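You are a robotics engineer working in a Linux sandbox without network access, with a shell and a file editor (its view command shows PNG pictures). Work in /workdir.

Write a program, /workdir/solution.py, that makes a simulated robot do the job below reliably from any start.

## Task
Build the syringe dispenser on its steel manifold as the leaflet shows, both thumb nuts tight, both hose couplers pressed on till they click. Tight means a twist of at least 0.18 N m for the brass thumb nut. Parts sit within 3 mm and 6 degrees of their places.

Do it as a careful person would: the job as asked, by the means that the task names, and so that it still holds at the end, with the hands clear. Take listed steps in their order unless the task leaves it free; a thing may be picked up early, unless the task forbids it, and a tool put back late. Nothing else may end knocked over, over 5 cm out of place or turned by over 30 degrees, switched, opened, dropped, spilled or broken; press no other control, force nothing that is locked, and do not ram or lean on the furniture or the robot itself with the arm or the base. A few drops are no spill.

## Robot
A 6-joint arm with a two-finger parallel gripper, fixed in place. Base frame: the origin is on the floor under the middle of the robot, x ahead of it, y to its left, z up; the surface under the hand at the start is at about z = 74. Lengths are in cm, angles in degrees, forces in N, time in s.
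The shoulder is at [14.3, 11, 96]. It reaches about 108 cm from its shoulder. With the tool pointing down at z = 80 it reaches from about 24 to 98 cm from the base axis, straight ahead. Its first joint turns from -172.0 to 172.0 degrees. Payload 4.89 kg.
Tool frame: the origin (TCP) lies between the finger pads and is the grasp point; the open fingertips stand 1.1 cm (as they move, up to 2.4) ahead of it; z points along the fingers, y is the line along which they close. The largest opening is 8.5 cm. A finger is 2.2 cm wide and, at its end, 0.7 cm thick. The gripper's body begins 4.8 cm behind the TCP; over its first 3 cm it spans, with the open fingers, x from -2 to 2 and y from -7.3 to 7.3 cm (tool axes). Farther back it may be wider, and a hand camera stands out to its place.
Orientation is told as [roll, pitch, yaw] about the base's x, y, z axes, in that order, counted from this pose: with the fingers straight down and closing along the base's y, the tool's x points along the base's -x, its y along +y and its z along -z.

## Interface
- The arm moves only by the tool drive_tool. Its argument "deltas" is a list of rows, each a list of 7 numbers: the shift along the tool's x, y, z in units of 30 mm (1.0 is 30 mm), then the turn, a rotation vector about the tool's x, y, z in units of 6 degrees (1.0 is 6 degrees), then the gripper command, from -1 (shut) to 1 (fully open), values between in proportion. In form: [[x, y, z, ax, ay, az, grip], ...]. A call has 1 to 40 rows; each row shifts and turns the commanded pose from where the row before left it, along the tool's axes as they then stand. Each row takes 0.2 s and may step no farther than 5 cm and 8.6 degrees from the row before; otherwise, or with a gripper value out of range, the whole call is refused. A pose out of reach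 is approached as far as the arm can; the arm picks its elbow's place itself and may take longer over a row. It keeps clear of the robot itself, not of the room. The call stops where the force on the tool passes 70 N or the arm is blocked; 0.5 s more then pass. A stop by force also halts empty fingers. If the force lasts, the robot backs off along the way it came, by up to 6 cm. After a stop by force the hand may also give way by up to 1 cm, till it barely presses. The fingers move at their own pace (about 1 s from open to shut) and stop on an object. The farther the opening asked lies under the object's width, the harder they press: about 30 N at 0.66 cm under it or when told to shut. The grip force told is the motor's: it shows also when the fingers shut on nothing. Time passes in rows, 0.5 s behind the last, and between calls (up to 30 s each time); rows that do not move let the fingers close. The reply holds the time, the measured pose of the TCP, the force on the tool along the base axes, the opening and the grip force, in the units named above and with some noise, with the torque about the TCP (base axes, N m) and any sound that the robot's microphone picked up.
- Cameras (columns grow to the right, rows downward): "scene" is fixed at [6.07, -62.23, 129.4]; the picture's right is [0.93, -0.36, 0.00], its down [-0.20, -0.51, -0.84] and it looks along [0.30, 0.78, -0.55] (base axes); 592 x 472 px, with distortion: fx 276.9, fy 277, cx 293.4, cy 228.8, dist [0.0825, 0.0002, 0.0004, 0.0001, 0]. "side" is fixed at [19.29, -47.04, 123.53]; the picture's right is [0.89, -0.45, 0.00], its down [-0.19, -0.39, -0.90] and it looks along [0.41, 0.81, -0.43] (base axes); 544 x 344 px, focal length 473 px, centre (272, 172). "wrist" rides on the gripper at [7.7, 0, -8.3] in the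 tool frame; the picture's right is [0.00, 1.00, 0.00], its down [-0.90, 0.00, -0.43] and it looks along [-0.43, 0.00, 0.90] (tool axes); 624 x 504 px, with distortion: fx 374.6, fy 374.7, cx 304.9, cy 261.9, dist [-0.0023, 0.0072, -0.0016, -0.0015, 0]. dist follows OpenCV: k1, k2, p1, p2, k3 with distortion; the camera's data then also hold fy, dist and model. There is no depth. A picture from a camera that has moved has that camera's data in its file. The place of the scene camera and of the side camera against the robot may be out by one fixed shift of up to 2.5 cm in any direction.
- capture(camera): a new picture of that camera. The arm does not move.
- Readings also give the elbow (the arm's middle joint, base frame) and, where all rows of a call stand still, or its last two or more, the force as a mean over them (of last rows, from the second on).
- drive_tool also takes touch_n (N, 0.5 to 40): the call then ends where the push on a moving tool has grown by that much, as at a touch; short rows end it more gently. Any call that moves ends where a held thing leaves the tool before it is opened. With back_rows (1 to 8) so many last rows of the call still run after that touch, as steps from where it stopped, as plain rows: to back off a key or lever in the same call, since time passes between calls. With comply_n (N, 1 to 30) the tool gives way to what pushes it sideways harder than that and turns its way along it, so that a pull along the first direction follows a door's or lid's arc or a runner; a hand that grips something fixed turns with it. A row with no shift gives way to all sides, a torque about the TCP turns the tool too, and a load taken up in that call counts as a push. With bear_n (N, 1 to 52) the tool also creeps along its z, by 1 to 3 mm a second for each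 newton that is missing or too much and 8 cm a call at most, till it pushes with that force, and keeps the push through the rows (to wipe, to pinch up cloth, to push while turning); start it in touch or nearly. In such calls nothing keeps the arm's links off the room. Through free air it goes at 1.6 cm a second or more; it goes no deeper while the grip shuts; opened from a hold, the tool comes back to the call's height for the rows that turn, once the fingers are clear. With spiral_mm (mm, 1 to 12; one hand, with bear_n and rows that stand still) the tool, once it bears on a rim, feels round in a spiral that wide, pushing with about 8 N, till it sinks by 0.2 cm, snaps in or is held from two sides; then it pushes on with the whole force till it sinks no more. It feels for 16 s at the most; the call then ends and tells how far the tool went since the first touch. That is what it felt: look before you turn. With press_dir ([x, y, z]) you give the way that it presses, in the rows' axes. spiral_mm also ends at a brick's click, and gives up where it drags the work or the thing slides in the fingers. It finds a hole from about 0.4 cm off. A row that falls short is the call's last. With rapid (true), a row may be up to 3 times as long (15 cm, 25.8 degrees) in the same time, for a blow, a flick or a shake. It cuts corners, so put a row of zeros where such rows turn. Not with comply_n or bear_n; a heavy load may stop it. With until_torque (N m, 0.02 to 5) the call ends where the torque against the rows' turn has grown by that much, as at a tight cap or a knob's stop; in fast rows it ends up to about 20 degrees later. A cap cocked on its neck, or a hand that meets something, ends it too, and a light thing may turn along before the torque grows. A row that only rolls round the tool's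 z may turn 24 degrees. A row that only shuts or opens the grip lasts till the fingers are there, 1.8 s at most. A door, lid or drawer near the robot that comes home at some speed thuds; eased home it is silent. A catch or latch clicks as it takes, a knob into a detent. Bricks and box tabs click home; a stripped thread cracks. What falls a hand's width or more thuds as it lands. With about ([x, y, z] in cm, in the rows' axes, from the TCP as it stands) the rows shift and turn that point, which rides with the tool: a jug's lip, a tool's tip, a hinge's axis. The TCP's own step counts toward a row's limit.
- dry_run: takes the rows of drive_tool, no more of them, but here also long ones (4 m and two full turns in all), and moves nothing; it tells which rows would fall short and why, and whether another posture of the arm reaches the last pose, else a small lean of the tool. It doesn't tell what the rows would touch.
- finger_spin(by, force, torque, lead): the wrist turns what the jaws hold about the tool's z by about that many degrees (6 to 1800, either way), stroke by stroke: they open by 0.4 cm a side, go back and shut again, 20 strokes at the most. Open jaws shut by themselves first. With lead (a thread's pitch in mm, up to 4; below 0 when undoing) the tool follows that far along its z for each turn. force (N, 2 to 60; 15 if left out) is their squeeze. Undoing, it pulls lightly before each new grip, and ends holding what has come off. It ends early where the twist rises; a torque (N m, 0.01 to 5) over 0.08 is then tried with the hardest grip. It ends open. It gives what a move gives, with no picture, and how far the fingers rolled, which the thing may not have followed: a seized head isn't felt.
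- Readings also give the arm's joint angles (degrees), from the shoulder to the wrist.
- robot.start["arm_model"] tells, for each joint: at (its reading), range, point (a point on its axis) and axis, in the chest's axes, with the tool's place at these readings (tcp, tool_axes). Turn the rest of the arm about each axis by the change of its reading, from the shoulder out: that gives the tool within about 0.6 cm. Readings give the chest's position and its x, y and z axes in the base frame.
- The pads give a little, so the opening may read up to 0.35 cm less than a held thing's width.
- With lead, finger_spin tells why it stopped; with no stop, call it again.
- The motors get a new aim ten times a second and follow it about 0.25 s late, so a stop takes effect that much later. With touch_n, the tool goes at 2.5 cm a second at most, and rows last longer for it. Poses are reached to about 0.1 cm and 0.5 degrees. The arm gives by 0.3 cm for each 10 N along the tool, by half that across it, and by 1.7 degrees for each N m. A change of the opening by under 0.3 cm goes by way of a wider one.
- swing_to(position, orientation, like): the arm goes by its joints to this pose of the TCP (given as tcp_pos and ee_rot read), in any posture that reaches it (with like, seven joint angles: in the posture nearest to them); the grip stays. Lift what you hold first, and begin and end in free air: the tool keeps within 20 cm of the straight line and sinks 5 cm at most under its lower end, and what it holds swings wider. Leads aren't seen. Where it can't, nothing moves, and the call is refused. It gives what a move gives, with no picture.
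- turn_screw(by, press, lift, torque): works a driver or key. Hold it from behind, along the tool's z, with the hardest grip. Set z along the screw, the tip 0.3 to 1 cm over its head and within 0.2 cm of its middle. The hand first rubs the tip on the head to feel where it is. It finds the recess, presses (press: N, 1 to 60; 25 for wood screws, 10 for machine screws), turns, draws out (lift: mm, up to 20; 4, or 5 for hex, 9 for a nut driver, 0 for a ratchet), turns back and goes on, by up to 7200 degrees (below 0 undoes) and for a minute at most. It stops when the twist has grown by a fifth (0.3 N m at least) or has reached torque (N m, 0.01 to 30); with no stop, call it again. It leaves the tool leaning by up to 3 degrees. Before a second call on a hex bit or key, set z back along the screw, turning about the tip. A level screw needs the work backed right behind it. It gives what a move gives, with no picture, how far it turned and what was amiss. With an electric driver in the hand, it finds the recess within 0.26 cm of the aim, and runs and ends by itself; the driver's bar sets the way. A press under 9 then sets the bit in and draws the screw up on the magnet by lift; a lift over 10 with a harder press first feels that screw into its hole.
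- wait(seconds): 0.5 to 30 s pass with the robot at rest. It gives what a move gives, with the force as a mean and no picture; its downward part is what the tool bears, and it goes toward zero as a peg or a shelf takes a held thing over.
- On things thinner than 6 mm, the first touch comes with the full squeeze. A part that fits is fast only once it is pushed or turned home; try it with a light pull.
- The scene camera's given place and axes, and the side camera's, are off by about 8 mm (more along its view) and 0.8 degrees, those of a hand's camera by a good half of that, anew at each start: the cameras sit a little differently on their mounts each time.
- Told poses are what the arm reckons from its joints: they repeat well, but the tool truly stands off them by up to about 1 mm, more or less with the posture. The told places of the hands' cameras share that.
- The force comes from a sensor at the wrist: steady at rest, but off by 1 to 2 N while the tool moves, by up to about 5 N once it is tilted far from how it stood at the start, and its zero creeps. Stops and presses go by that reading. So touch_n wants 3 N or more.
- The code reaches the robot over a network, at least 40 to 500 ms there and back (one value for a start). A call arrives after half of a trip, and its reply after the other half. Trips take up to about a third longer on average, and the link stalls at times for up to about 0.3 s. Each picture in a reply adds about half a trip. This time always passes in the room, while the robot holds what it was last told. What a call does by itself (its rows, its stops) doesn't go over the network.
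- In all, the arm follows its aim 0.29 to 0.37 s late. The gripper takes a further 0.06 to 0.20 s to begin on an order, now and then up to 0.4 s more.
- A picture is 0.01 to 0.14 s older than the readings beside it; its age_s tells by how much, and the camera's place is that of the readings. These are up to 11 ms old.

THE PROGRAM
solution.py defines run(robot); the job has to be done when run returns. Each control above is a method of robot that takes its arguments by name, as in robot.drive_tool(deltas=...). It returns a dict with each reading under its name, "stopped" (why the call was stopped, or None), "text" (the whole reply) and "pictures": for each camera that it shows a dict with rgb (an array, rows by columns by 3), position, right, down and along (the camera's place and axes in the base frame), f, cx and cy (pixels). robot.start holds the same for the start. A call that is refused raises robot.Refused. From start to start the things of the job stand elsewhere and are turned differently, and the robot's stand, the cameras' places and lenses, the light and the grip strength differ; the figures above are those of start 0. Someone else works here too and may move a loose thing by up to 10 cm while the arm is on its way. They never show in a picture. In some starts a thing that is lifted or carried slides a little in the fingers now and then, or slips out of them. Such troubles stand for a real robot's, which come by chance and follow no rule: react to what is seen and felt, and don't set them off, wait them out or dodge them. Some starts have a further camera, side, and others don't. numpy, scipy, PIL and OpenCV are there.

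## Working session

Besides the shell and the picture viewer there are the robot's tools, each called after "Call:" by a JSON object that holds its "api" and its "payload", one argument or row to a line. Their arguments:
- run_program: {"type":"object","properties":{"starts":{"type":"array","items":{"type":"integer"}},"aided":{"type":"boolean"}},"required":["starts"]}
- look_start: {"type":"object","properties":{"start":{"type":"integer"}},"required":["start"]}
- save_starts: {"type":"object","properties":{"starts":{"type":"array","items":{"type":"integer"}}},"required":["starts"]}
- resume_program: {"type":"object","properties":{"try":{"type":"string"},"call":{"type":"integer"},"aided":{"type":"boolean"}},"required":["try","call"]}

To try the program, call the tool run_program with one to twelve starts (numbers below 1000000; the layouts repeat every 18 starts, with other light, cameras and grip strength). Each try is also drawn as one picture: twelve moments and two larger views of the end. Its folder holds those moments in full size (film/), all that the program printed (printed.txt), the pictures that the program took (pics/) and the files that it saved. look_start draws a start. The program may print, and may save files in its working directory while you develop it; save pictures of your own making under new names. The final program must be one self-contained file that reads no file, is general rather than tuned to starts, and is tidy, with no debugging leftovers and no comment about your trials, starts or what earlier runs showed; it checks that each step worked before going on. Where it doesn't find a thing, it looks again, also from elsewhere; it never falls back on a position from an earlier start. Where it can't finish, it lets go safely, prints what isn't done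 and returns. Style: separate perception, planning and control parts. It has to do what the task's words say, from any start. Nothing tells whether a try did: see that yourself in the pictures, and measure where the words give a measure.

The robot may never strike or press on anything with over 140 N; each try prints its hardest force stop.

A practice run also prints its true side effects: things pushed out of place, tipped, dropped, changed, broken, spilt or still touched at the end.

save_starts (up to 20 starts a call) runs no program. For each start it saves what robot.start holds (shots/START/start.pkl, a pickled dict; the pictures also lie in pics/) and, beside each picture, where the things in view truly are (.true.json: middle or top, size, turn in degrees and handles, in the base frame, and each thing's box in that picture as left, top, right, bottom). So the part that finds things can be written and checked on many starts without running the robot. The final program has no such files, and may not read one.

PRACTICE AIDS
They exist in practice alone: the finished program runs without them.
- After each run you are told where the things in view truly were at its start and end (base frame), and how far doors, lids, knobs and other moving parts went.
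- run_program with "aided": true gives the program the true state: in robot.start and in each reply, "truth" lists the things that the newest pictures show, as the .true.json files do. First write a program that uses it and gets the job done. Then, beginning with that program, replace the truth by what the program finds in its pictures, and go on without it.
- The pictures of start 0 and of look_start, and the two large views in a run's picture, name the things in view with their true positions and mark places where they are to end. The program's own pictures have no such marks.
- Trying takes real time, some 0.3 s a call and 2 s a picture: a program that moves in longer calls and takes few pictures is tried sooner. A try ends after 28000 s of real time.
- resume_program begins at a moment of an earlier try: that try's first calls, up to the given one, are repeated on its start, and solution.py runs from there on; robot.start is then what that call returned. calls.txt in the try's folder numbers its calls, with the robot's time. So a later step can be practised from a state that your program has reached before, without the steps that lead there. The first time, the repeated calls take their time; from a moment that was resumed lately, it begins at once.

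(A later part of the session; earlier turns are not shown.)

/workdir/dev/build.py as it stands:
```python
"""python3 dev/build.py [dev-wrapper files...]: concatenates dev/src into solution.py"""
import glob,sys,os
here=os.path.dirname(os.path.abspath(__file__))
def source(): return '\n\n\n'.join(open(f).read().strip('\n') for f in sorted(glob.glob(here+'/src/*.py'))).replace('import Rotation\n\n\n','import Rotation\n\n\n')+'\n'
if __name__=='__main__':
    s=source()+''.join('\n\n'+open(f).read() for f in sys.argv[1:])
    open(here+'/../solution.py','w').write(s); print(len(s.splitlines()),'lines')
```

View /tmp/a.png

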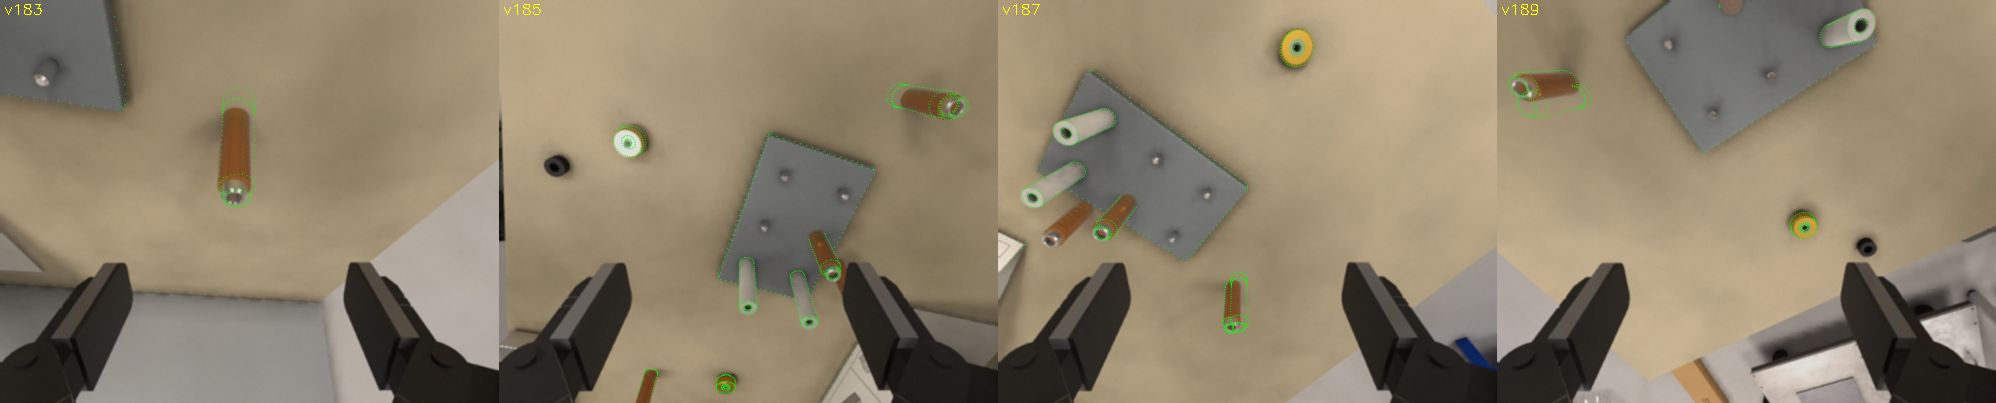

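```bash
cd /workdir/dev; wc -l src/*; cat src/25_survey.py
```

```text
   21 src/00_head.py
  317 src/10_models.py
  273 src/20_perception.py
  427 src/25_survey.py
  414 src/30_planning.py
  130 src/40_control.py
  395 src/50_job.py
 1977 total
def standing(height=0.0, headings=(0,)):
    """Upright poses over the origin."""
    return [Pose((0, 0, height), turn(Z * heading)) for heading in headings]


def tilted(kind, tilt, height, step):
    """Poses at headings a step apart, with the middle over the origin and the lowest point at that height."""
    R = turn(tilt)
    pose = Pose((*-R[:2] @ kind.middle, height - (kind.hull @ R[2]).min()), R)
    return [Pose(R=turn(Z * heading)) @ pose for heading in range(0, 360, step)]


def lying(kind, height=0.0):
    """Poses of a round part on its side. A plunger rests on its tip and its collar."""
    return tilted(kind, Y * (84 if kind is PLUNGER else 90), height, 10)


def at_rest(kind, height):
    """The attitudes that a part may have on something level, in groups of alike ones."""
    if not kind.round:
        return [tilted(kind, X * roll, height, 4)[:45] for roll in (0, 90)]
    ends = () if kind is PLUNGER else (0, 180) if kind is NUT else (0,)
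    return [lying(kind, height)] + [tilted(kind, Y * tilt, height, 360) for tilt in ends]


def propped_up(kind, height):
    """The same for a part that leans on something."""
    if not kind.round:
        return [tilted(kind, tilt, height, 4) for tilt in (0 * Y, 7 * Y, 15 * Y, 25 * Y, 35 * Y, 45 * X)]
    tilts = (22, 45, 67) if kind.reversible else (22, 45, 67, 112, 135, 157)
    return [tilted(kind, Y * tilt, height, 15 if kind.radius > 3 else 30) for tilt in tilts]


class Evidence:
    """The colours of several views, averaged on level planes over the table.

    Only on the plane that a thing is really in do all views agree on its colour.
    """
    CELL = 0.3

    def __init__(self, views, outline, level, screens=()):
        """Only those pixels count that look at the ground within the outline, and past the screens."""
        self.low, self.level = outline.min(0), level
        self.shape = tuple((np.ptp(outline, axis=0) / self.CELL).astype(int))
        self.views, self.layers = views, {}
        corners = ((outline - self.low)[:, ::-1] / self.CELL).round().astype(np.int32)
        ground = cv2.fillConvexPoly(np.zeros(self.shape, np.uint8), cv2.convexHull(corners), 1)
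        self.free = [cv2.warpPerspective(ground, self.mapping(view, 0.0), view.size) * ~view.covered([*view.riders, *screens], 3)
                     for view in views]

    def mapping(self, view, height):
        """The homography from the cells at a height to the pixels of a view."""
        eye = view.eye
        return view.K @ np.c_[self.CELL * eye.R[1], self.CELL * eye.R[0], eye.local((*self.low, self.level + height))]

    def layer(self, colour, height):
        """Indexed by x, then y. The colour 'seen' counts the views that show each cell."""
        key = colour, round(2 * height) / 2
        if key not in self.layers:
            total = np.zeros(self.shape, np.float32)
            for view, free in zip(self.views, self.free):
                image = free if colour == "seen" else view.colours[colour] * free
                total += cv2.warpPerspective(image, self.mapping(view, key[1]), self.shape[::-1],
                                             flags=cv2.INTER_LINEAR | cv2.WARP_INVERSE_MAP)
            self.layers[key] = total if colour == "seen" else total / 255 / (self.layer("seen", height) + 0.2)
        return self.layers[key]

    def score(self, kind, attitude):
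        """How well the kind's probes fit with it in that attitude over each cell."""
        total = np.zeros(self.shape, np.float32)
        for colour, weight, points in kind.probes:
            for point in attitude.apply(points):
                shift = np.round(point[:2] / self.CELL).astype(int)
                here = tuple(slice(max(0, -s), max(0, n - max(0, s))) for s, n in zip(shift, self.shape))
                there = tuple(slice(max(0, s), max(0, n - max(0, -s))) for s, n in zip(shift, self.shape))
                total[here] += weight / len(points) * self.layer(colour, max(0.0, point[2]))[there]
        return total

    def candidates(self, kind, attitudes, count, least=0.3):
        """The places and attitudes that fit best."""
        best, which = np.full(self.shape, -9, np.float32), np.zeros(self.shape, int)
        for index, attitude in enumerate(attitudes):
            score = self.score(kind, attitude)
            which[score > best] = index
            best = np.maximum(best, score)
        found = []
        while len(found) < count and best.max() > least:
            cell = np.unravel_index(best.argmax(), self.shape)
            found.append(Thing(kind, attitudes[which[cell]].shifted((*(self.low + self.CELL * np.array(cell)), self.level))))
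            cv2.circle(best, (int(cell[1]), int(cell[0])), int(0.8 * kind.size[:2].min() / self.CELL) + 2, -9, -1)
        return found

    def table_outline(self):
        """The corners of the bare table top."""
        bare = cv2.morphologyEx((self.layer("bare", 0) > 0.6).astype(np.uint8), cv2.MORPH_OPEN, np.ones((7, 7)))
        patch = max(cv2.findContours(bare, cv2.RETR_EXTERNAL, cv2.CHAIN_APPROX_SIMPLE)[0], key=cv2.contourArea)
        return self.low + self.CELL * cv2.convexHull(patch)[:, 0, ::-1]


def surroundings(thing, margin):
    """An outline that far round a thing."""
    return (thing.pose.apply(thing.kind.hull)[:, None] + circle(margin, 0.0)).reshape(-1, 3)[:, :2]


def visibility(thing, view, others):
    """The share of a thing that a view shows."""
    points = 0.8 * thing.pose.apply(thing.kind.hull) + 0.2 * thing.middle
    points = points[::1 + len(points) // 24]
    return np.mean(view.inside(view.project(points)) & ~view.hidden(points, [*view.riders, *others]))


def best_views(thing, views, others, count=7):
    """The views that show the most of a thing, and show it largest."""
    return sorted(views, key=lambda view: -visibility(thing, view, others) ** 2 / np.linalg.norm(view.eye.p - thing.middle))[:count]


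def merit(thing, views, others=()):
    """How well the views bear out a thing where it is taken to be: about 1.5 at best."""
    return float(sum(rate(thing, views, np.zeros((1, 6)), others))[0])


def best_first(pairs):
    return sorted(pairs, key=lambda pair: -pair[0])


def is_seen(thing, share, views, others):
    """Whether a thing that was fitted with that share of its edges is really there."""
    return share > 0.6 or share > 0.4 and merit(thing, views, others) > 0.9 * thing.kind.convincing


def is_upright(thing):
    return thing.axis[2] > 0.995


def is_racked(thing):
    return thing.kind is PLUNGER and thing.axis[2] > 0.99999


def locate_resting(thing, views, shift, others):
    """Fits a thing that rests on something level, within shift of its place."""
    if not thing.kind.round:
        return locate(thing, views, (shift, shift, 0, 0, 0, 4 * shift), others)
    if is_upright(thing):
        shift = min(shift, 0.2) if is_racked(thing) else shift
        return locate(thing, views, (shift, shift, 0, 0, 0, 0), others)
    settle(thing, views, (shift, shift, 0, 0, 0, 12 * shift), others)
    return adjust([(view, thing) for view in views], {thing: (0.3, 0.3, 0.3, 6, 6, 3)}, others, (5, 4, 3, 2, 1.5))


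def locate_leaning(thing, views, shift, others):
    """Fits a thing in all six pose values. With that freedom a wrong fit finds more edges, so they count less."""
    return locate(thing, views, np.repeat([shift, 12 if thing.kind.round else 6], 3), others) - 0.15


class Scene:
    """What is known to be on the table."""
    LOOSE = {PLATE: 1, BAR: 1, SLEEVE: 2, BARREL: 4, NUT: 2, COUPLERS["blue"]: 1, COUPLERS["red"]: 1, RING: 4, PLUNGER: 4}
    REACHABLE = lattice((15, 106), (-100, 100))

    def __init__(self):
        self.table = []
        self.level = TABLE
        self.fixtures = {}
        self.loose = []
        self.built = []
        self.refuted = []      # what close views have not borne out since the last survey

    @property
    def manifold(self):
        return self.fixtures.get(MANIFOLD)

    def things(self, but=()):
        return [thing for thing in (*self.fixtures.values(), *self.loose, *self.built) if thing not in but]

    def inland(self, point):
        """How far a point lies inside the table's edge."""
        return cv2.pointPolygonTest(self.table, (float(point[0]), float(point[1])), True)

    def shelves(self):
        """The things with a flat top that a part may rest on."""
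        return [thing for thing in self.things(self.loose) if thing.kind is not LEAFLET and not thing.kind.round]

    def support(self, point):
        """The height of the table, or of the flat top of something, at a point."""
        blocks = [(thing, thing.kind.solids[0]) for thing in self.shelves()]
        return max([self.level] + [thing.pose.p[2] + block.high[2] for thing, block in blocks
                                   if (abs(thing.pose.local(point)[:2]) < block.high[:2]).all()
                                   and thing.pose.p[2] < point[2]])

    def is_pinned(self, part):
        """Whether another part stands or leans on this one."""
        top = part.pose.apply(circle(0.6, part.kind.size[2]))
        return part.kind is RING and any(other.distance(top).min() < 0.15 for other in self.loose if other is not part)

    def seat_pose(self, seat):
        return self.manifold.pose @ Pose(seat.place)

    def sight_seat(self, seat, view):
        """The seat's pose, for a part that goes by others which have play on the manifold."""
        goal = self.seat_pose(seat)
        guides = [part for part in self.built if seat.kind is BAR and part.kind is PLUNGER
                  or seat.kind is PLUNGER and part.kind is BARREL and np.hypot(*(part.pose.p - goal.p)[:2]) < 1]
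        for part in guides:
            twin = Thing(part.kind, part.pose)
            adjust([(view, twin)], {twin: (0.06, 0.06, 0, 0, 0, 0)}, self.things([part]), (3, 2, 1.5))
            goal = goal.shifted((twin.pose.p - part.pose.p) / len(guides))
        return goal

    def part_on(self, seat, views, but=()):
        """The part on a seat, if the views show one there."""
        part, others = Thing(seat.kind, self.seat_pose(seat)), self.things(but)
        share = adjust([(view, part) for view in views], {part: (0.05, 0.05, 0.15, 0, 0, 0)}, others)
        note('confirm', seat.kind.name, round(share, 2), round(merit(part, views, others), 2), self.manifold.pose.local(part.pose.p) - seat.place)
        if is_seen(part, share, views, others) and abs(part.pose.p[2] - self.level - seat.place[2]) < 0.4:
            return Thing(seat.kind, self.seat_pose(seat))
        return None

    def move_manifold(self, pose):
        """Takes a new pose for the manifold, with all that is built on it."""
        change = pose @ self.manifold.pose.inverse()
        self.manifold.pose = pose
        for thing in self.built:
            thing.pose = change @ thing.pose

    def rank(self, candidates, views, shift, but=(), fit=locate_resting):
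        """Fits each candidate to its best views; returns those on the table, best first, with their worth.

        That is their merit, more or less for the share of edges found. A racked plunger is grey on grey.
        """
        ranked, others = [], self.things(but)
        for thing in candidates:
            if self.inland(thing.middle) > -1.0:
                shown = best_views(thing, views, others)
                share = fit(thing, shown, shift, others)
                ranked.append((merit(thing, shown, others) + share - 0.6 + 0.75 * is_racked(thing), thing))
        return best_first(ranked)

    def clashes(self, thing, but=()):
        """Whether a thing would take the room of one that is known."""
        core = thing.pose.apply(thing.kind.core)
        return any(other.distance(core).min() < 0.15 for other in self.things(but))

    def find_fixture(self, kind, attitudes, views):
        old = self.fixtures.get(kind)
        evidence = self.evidence(views, self.table_top(3), [thing for thing in self.things([old]) if thing not in self.built])
        guesses = evidence.candidates(kind, attitudes, 3, 0.1) + ([Thing(kind, old.pose)] if old else [])
        for worth, thing in self.rank(guesses, views, 1.0, [old]):
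            if worth > kind.convincing and not self.clashes(thing, [old, *self.built]):
                if old and kind is MANIFOLD:
                    self.move_manifold(thing.pose)
                else:
                    self.fixtures[kind] = thing
                return True
        return False

    def get_bearings(self, views):
        """Finds the leaflet and the manifold, and adds what is seen of the table to its outline."""
        evidence = Evidence(views, self.REACHABLE, self.level)
        corners = np.vstack([evidence.table_outline(), *self.table])
        self.table = cv2.convexHull(corners.astype(np.float32))[:, 0]
        leans = [Pose(0.3 * Z, turn(Z * heading) @ turn(-X * LEAFLET_LEAN)) for heading in range(-180, 1, 2)]
        self.find_fixture(LEAFLET, leans, views)
        return self.find_fixture(MANIFOLD, standing(0, range(0, 360, 4)), views)

    def table_top(self, margin):
        """The table's outline, moved outward by about that much."""
        middle = (self.table.min(0) + self.table.max(0)) / 2
        return self.table + margin * np.sign(self.table - middle)

    def evidence(self, views, outline, screens):
        """The evidence past the screens; the leaflet screens with the card that it stands on."""
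        cards = [Thing(LEAFLET_CARD, thing.pose @ Pose(R=turn(X * LEAFLET_LEAN))) for thing in screens if thing.kind is LEAFLET]
        return Evidence(views, outline, self.level, [*screens, *cards])

    def survey(self, views, held=None, seat=None):
        """Finds the fixtures anew, and all the parts that are neither built in nor held.

        If no part for the seat convinces, the likeliest is taken on trust, to be looked at closely.
        """
        self.loose, doubtful = [], []
        self.get_bearings(views)
        for kind in (BOARD, REST, RACK):
            self.find_fixture(kind, standing(0, range(0, 180, 4)), views)
        evidence = self.evidence(views, self.table_top(3), [thing for thing in self.things() if thing.kind is LEAFLET])
        wanted = {kind: total - sum(thing.kind is kind for thing in (*self.built, held) if thing)
                  for kind, total in self.LOOSE.items()}
        for guesses, fit in ((self.usual_guesses, locate_resting), (self.fallen_guesses, locate_resting),
                             (self.leaning_guesses, locate_leaning)):
            for kind in self.LOOSE:
                if self.count(kind) < wanted[kind]:
                    ranked = self.rank(guesses(kind, evidence), views, 0.5, fit=fit)
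                    self.admit([thing for worth, thing in ranked if worth > kind.convincing], wanted[kind])
                    doubtful += [(worth, thing) for worth, thing in ranked if worth > 0.75 and seat and kind is seat.kind]
        if seat and self.count(seat.kind) < wanted[seat.kind]:
            self.find_over_seat(seat, views)
            self.admit([thing for _, thing in best_first(doubtful) if not is_racked(thing)], 1)
        self.refuted = []

    def find_over_seat(self, seat, views):
        """Looks for a part that is on its seat, or on its way down to it."""
        others = self.things()
        part = Thing(seat.kind, self.seat_pose(seat).shifted(seat.depth / 2 * Z))
        shown = best_views(part, views, others)
        settle(part, shown, (0, 0, seat.depth / 2, 0, 0, 0), others)
        share = adjust([(view, part) for view in shown], {part: (0.05, 0.05, 0.2, 0, 0, 0)}, others)
        if is_seen(part, share, shown, others):
            self.loose.append(part)

    def count(self, kind):
        return sum(thing.kind is kind for thing in self.loose)

    def supported(self, guesses, height):
        """Those of the guesses at a height that have something there to rest on."""
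        return [thing for thing in guesses if abs(self.support(thing.middle) - self.level - height) < 0.2]

    def usual_guesses(self, kind, evidence):
        if kind is PLUNGER:
            holes = [self.fixtures[RACK].pose.apply((x, 0, 0.5)) for x in RACK_HOLES] if RACK in self.fixtures else []
            return [Thing(kind, Pose(hole)) for hole in holes]
        if not kind.round:
            return evidence.candidates(kind, standing(1.6, range(0, 180, 4)), 1)
        guesses = [thing for height in (0.0, 1.2) for thing in
                   self.supported(evidence.candidates(kind, standing(height), self.LOOSE[kind] + 4), height)]
        if kind is SLEEVE and BOARD in self.fixtures:
            guesses += [Thing(kind, Pose(peg)) for peg in self.fixtures[BOARD].pose.apply(PEGS)]
        if kind is BARREL:
            guesses += evidence.candidates(kind, standing(1.0), 5) + evidence.candidates(kind, lying(kind), 5)
        return guesses

    def grounds(self, kind, views):
        """The heights that a fallen part may rest at, each with the evidence that no known thing accounts for."""
        yield 0.0, self.evidence(views, self.table_top(-0.5), self.things())
        alike = [thing for thing in self.things() if thing.kind in (kind, LEAFLET)]
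        for shelf in self.shelves():
            height = shelf.pose.p[2] + shelf.kind.solids[0].high[2] - self.level
            yield height, self.evidence(views, surroundings(shelf, 0.6 * height + kind.radius), alike)

    def fallen_guesses(self, kind, evidence):
        return [thing for height, rest in self.grounds(kind, evidence.views) for group in at_rest(kind, height)
                for thing in self.supported(rest.candidates(kind, group, 4), height)]

    def leaning_guesses(self, kind, evidence):
        return [thing for height, rest in self.grounds(kind, evidence.views) for group in propped_up(kind, height)
                for thing in rest.candidates(kind, group, 1 if height else 2)]

    def refind(self, part, views):
        """Fits a part to close views in all attitudes, and gives it the best; returns whether it is there."""
        kind, hull = part.kind, part.pose.apply(part.kind.hull)
        tops = np.array([self.level, *map(self.support, hull)])
        height = tops[abs(tops - hull[:, 2].min()).argmin()] - self.level
        screens = [thing for thing in self.things([part]) if not height or thing.kind in (kind, LEAFLET)]
        evidence = self.evidence(views, surroundings(part, 4.0 + 0.6 * height), screens)
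        ranked = []
        for groups, fit in ((at_rest(kind, height), locate_resting), (propped_up(kind, height), locate_leaning)):
            if kind.round:
                groups = [[attitude] for group in groups for attitude in group]
            guesses = [thing for group in groups for thing in evidence.candidates(kind, group, 1, 0.2)]
            fitted = self.rank([Thing(kind, part.pose), *guesses], views, 0.5, [part], fit)
            ranked = best_first(ranked + [(worth, thing) for worth, thing in fitted if worth > kind.convincing
                                          and (is_racked(thing) or not self.clashes(thing, [part]))])
            note('refind', fit.__name__, [(round(float(w), 2), t.axis.round(1).tolist()) for w, t in fitted[:3]])
            if ranked and ranked[0][0] > kind.convincing + 0.5:
                break
        if ranked:
            part.pose = ranked[0][1].pose
        else:
            self.refuted.append(part)
        return bool(ranked)

    def admit(self, things, wanted):
        """Takes things into the scene, up to the number wanted. A barrel that stands 1 cm high stands on a ring."""
        for thing in things:
            refuted = any(old.kind is thing.kind and np.linalg.norm(old.middle - thing.middle) < 1.0 for old in self.refuted)
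            if refuted or self.count(thing.kind) >= wanted or not is_racked(thing) and self.clashes(thing):
                continue
            self.loose.append(thing)
            floor = self.support(thing.middle)
            if thing.kind is BARREL and is_upright(thing) and thing.pose.p[2] - floor > 0.5:
                self.loose.append(Thing(RING, Pose((*thing.pose.p[:2], floor))))

    def has_strangers(self, view, point, radius):
        """Whether the view shows something on the table near the point that the scene doesn't know of."""
        ground = [p for p in circle(radius, self.level, 16, *point[:2]) if self.inland(p) > 1.5]
        if len(ground) < 3:
            return False
        area = np.zeros(view.size[::-1], np.uint8)
        cv2.fillConvexPoly(area, cv2.convexHull(view.project(np.array(ground)).round().astype(np.int32)), 1)
        scale = view.K[0, 0] / np.linalg.norm(view.eye.p - point)
        odd = area * (view.colours["bare"] < 60) * ~view.covered([*view.riders, *self.things()], int(0.6 * scale))
        return bool(cv2.erode(odd, np.ones((int(0.55 * scale),) * 2), borderValue=0).any())

    def refit_manifold(self, view, shift):
        """Brings the manifold's pose up to date from one view; returns the share of its edges found."""
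        probe = Thing(MANIFOLD, self.manifold.pose)
        settle(probe, [view], (shift, shift, 0, 0, 0, 3 * shift), self.built)
        share = adjust([(view, probe)], {probe: (0.2, 0.2, 0, 0, 0, 0.5)}, self.things([self.manifold]))
        if share > 0.45:
            self.move_manifold(probe.pose)
        return share


def track_in_hand(held, view, way, others):
    """Updates the pose of the held part in the hand; returns False if it should be seen there and isn't.

    One view can hardly tell a shift towards the camera, so the part is only sought along 'way'
    (a direction in the tool frame), and as swung between the pads only if that fits far better.
    """
    def fitted(swings):
        twin = Thing(held.kind, held.pose, riding=True)
        view.riders[1:] = [twin]
        steps = lattice(np.arange(-farthest, 1.51, 0.05), swings)
        twists = steps @ [[*way, 0, 0, 0], [0, 0, 0, 0, 1, 0]]
        best = np.argmax(rate(twin, [view], twists, others)[0] - 0.04 * abs(steps[:, 0]))
        twin.pose = twin.pose.twisted(twists[best], twin.pivot)
        sway = np.diag((0, 0.05, 0, 0.1, np.ptp(swings) / 20, 0 if held.kind.round else 0.3))
        return adjust([(view, twin)], {twin: [[*(0.08 * way), 0, 0, 0], *sway]}, others, (3, 2, 1.5)), twin.pose

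    if view.hidden(held.placed(view.tool).apply(held.kind.hull), others).mean() > 0.55:
        return True
    way = unit(way * (1, 0, 1))
    farthest = 1.5 if view.gap > held.kind.size[:2].min() - 0.3 else 2.6
    slid, swung = fitted([0.0]), fitted(np.arange(-30, 31, 2.0))
    note('slid', round(slid[0], 2), slid[1].p - held.pose.p, 'swung', round(swung[0], 2), turn_of(swung[1].R @ slid[1].R.T)[1].round(1))
    moved = (slid[1].p - held.pose.p) @ way
    held.pose = swung[1] if swung[0] > slid[0] + 0.3 else slid[1].shifted(-moved * way * (abs(moved) < 0.16))
    view.riders[1:] = [held]
    return max(slid[0], swung[0]) > 0.3
```

```bash
cd /workdir/dev; cat lib.py; cat t_sur.py; cat ed.py; ls /workdir; ls /workdir/* | head -50
```

```text
import build,pickle,glob,time,sys,os
for _f in sorted(glob.glob(build.here+'/src/*.py')): exec(compile(open(_f).read(),_f,'exec'))
np.set_printoptions(precision=2,suppress=True,linewidth=170)
cv2.setNumThreads(1)
RUNS=sorted(glob.glob('/workdir/runs/00[89]_*'))
def tool_of(l): return Pose(l['tcp_pos'],Rotation.from_euler('xyz',l['ee_rot'],degrees=True).as_matrix()@FINGERS_DOWN)
def load(run,names):
    cam=None;V={}
    for n in names:
        d=pickle.load(open(f'{run}/{n}.pkl','rb')); c=d['pictures']['wrist']
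        cam=cam or Camera(c,tool_of(d['last'])); V[n]=View(c,cam,d['last']['finger_gap'])
    cam.table_tint=table_tint(list(V.values())[:4])
    return cam,V
def truth(run): return pickle.load(open(run+'/truth.pkl','rb'))
def yaw_of(t): return np.degrees(np.arctan2(t.pose.R[1,0],t.pose.R[0,0]))
def draw(view,things,others=(),crop=None,size=(400,323),pad=10):
    uv=np.vstack([Outline(view,t,others).pixels for t in things]+[np.zeros((0,2))])
    im=view.rgb[...,::-1].astype('u1'); lo=np.zeros(2,int)
    if crop and len(uv):
        lo=(uv.min(0)-pad).clip(0).astype(int); hi=(uv.max(0)+pad).astype(int); im=im[lo[1]:hi[1],lo[0]:hi[0]]
    k=min(size[0]/im.shape[1],size[1]/im.shape[0]); im=cv2.resize(im,None,fx=k,fy=k,interpolation=cv2.INTER_CUBIC)
    for q in (uv-lo+.5)*k-.5: cv2.circle(im,(int(round(q[0])),int(round(q[1]))),1 if k>1.2 else 0,(0,255,0),-1)
    im=im[:size[1],:size[0]]
    return cv2.copyMakeBorder(im,0,size[1]-im.shape[0],0,size[0]-im.shape[1],0)
def sheet(f,tiles,c):
    tiles=list(tiles)
    while len(tiles)%c: tiles.append(0*tiles[0])
    cv2.imwrite(f,np.vstack([np.hstack(tiles[i:i+c]) for i in range(0,len(tiles),c)]))
def load_cal(run,names):
    cam,V=load(run,names); c=pickle.load(open('/workdir/dev/cal.pkl','rb'))[run]; cam.pose=Pose(c[0],c[1]); return cam,V,Thing(MANIFOLD,Pose(c[2],c[3]))
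def true_things(run):
    K={'seal ring':RING,'amber barrel':BARREL,'plunger':PLUNGER,'clamp plate':PLATE,'drive bar':BAR,'spacer sleeve':SLEEVE,'brass thumb nut':NUT}
    out=[]
    for t in truth(run):
        k=K.get(t['name'])
        if k and not t['tilt']: out.append(Thing(k,Pose([*t['centre'][:2],t['foot_top_z'][0]-.08],turn(Z*t['yaw']))))
    return out
KINDS={k.name:k for k in [MANIFOLD,RACK,BOARD,REST,LEAFLET,*Scene.LOOSE]}
def saved_scene(tag): return [Thing(KINDS[n],Pose(p,R)) for n,p,R in pickle.load(open(f'/tmp/scene_{tag}.pkl','rb')) if n!='table']
def run_of(tag): return [r for r in RUNS if r.endswith(f'start{tag}')][0]
ALL='o0 o1 o2 o3 c0 c1 c2 c3 s0 s1 s2 s3 s4 s5 s6 s7'.split()
import json
def picture(run,n):
    f=f'/workdir/runs/{run}/pics/{n:03d}_wrist'; c=json.load(open(f+'.json')); c['rgb']=cv2.imread(f+'.png')[...,::-1]; return c
def replay(run,n,views=None):
    s=pickle.load(open(f'/workdir/runs/{run}/s{n:03d}.pkl','rb'))
    T=lambda t,r=False:Thing(KINDS[t[0]],Pose(t[1],Rotation.from_matrix(t[2]).as_matrix()),r)
    cam=Camera.__new__(Camera); cam.pose=Pose(*s['cam']); cam.told=Pose(*s['told']); cam.table_tint=s['tint']
    sc=Scene(); sc.level=s['level']; sc.table=s['table']; sc.fixtures={KINDS[t[0]]:T(t) for t in s['fixtures']}; sc.loose=[T(t) for t in s['loose']]; sc.built=[T(t) for t in s['built']]
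    held=s['held'] and T(s['held'],True)
    return sc,View(picture(run,n),cam,float(np.clip(s['reading']['finger_gap'],0,OPEN)),held),held
def loglines(run):
    n=0
    for l in open(f'/workdir/runs/{run}/log.txt'):
        if l[:1].isdigit(): n=int(l.split()[0])
        yield n,l.strip()
def note(*a): pass
@functools.lru_cache(None)
def _pics(run):
    caps=[n for n,l in loglines(run) if l.endswith(' capture') and l[:1].isdigit()]
    files=sorted(glob.glob(f'/workdir/runs/{run}/pics/*_wrist.png'),key=lambda f:int(os.path.basename(f).split('_')[0]))
    return dict(zip(caps,files[len(files)-len(caps):]))
def picture(run,n):
    f=_pics(run)[n][:-4]; c=json.load(open(f+'.json')); c['rgb']=cv2.imread(f+'.png')[...,::-1]; return c
def surveys(run):
    """(call, capture numbers) of each survey in a run."""
    out=[];caps=[]
    for n,l in loglines(run):
        if l[:1].isdigit() and l.endswith(' capture'): caps.append(n)
        elif l.startswith('# survey'): out.append((n,caps[-12 if not out else -10:])); caps=[]
        elif l.startswith('# PRINT'): caps=[]
    return out
def resurvey(run,caps,seat=None):
    sc,v,h=replay(run,caps[-1]); V=[replay(run,n)[1] for n in caps]
    for w in V: w.camera=v.camera
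    sc.survey(V,h,seat); return sc,V
from lib import *
import multiprocessing as mp
names='o0 o1 o2 o3 c0 c1 c2 c3 s0 s1 s2 s3 s4 s5 s6 s7'.split()
def one(run):
    out=[];t0=time.time()
    cam,V=load(run,names); O=[V[f'o{i}'] for i in range(4)]
    calibrate_on_fingers(cam,O)
    sc=Scene(); log={}
    rank=sc.rank
    def spy(c,*a,**k):
        r=rank(c,*a,**k)
        if r: log.setdefault(r[0][1].kind.name,[]).append(r)
        return r
    sc.rank=spy
    ok=sc.get_bearings(O)
    if not ok: return run+' NO MANIFOLD '+str(log),np.zeros((323,400,3),'u1')
    calibrate_on_manifold(cam,[V[f'c{i}'] for i in range(4)],sc.manifold)
    t1=time.time(); sc.survey([V[n] for n in names if n[0]!='c' or n=='c0'])
    s=run[-5:]+' %.0f+%.0fs '%(t1-t0,time.time()-t1)
    for k,rs in log.items():
        s+=' '+k.split()[-1][:4]+':'+'/'.join(','.join(('%d' if t in sc.things() else '(%d)')%(w*100) for w,t in r if w>.85 and min(np.linalg.norm(t.middle-x.middle) for x in sc.things())>2 or t in sc.things()) for r in rs)
    err=[f'hi-reject {t.kind.name} {t.pose.p} {t.axis} {w:.2f}' for rs in log.values() for r in rs for w,t in r if w>t.kind.convincing and t.kind in sc.LOOSE and min(np.linalg.norm(t.middle-x.middle) for x in sc.things())>2]
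    for t in truth(run):
        c=np.array(t['centre']); n=t['name'].split()[-1]
        cand=[x for x in sc.things() if x.kind.name.split()[-1]==n]
        d=min([(np.linalg.norm(x.middle-c),i) for i,x in enumerate(cand)]+[(99,0)])
        if d[0]>.35: err.append(f"{n}@{c} {cand[d[1]].middle-c if cand else ''} tilt{t['tilt']}")
    miss=[k.name for k,n in sc.LOOSE.items() if sc.count(k)!=n]
    s+=f'\n    ERR {err} MISSING {miss}' if err or miss else ''
    pickle.dump([(t.kind.name,t.pose.p,t.pose.R) for t in sc.things()]+[('table',sc.table,0)],open(f'/tmp/scene_{run[-3:].strip("rt")}.pkl','wb'))
    return s,draw(V['s6'],sc.things(),sc.things())
if __name__=='__main__':
    runs=[r for r in RUNS if len(sys.argv)<2 or any(r.endswith('start'+a) for a in sys.argv[1:])]
    R=mp.Pool(2).map(one,runs)
    for s,_ in R: print(s)
    sheet('/tmp/a.png',[r[1] for r in R],4)
def sub(f,a,b):
    f='/workdir/dev/src/'+f if f[0].isdigit() else '/workdir/dev/'+f
    s=open(f).read(); assert s.count(a)==1,(f,a,s.count(a)); open(f,'w').write(s.replace(a,b))
def span(f,a,b,new):
    f='/workdir/dev/src/'+f if f[0].isdigit() else '/workdir/dev/'+f
    s=open(f).read(); assert s.count(a)==1,(f,a,s.count(a)); i=s.index(a); j=s.index(b,i) if b else len(s); open(f,'w').write(s[:i]+new+s[j:])
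dev
log.txt
pics
runs
shots
solution.py
start0
/workdir/log.txt
/workdir/solution.py

/workdir/dev:
base.py
build.py
cal.pkl
crop.py
drill.py
ed.py
lg.py
lib.py
meas1.py
meas2.py
meas3.py
meas4.py
meas5.py
meas_core.py
mont.py
slides.py
solution_v1.py
src
t_arm.py
t_cal.py
t_case.py
t_col.py
t_col2.py
t_ev.py
t_fall.py
t_far.py
t_hand.py
t_plan.py
t_ref.py
t_shares.py
t_sur.py
t_tmp.py
wrap.py

/workdir/pics:

/workdir/runs:
002_start4
003_start4
004_start4
005_start4
007_start0
008_start0
008_start1
008_start2
```

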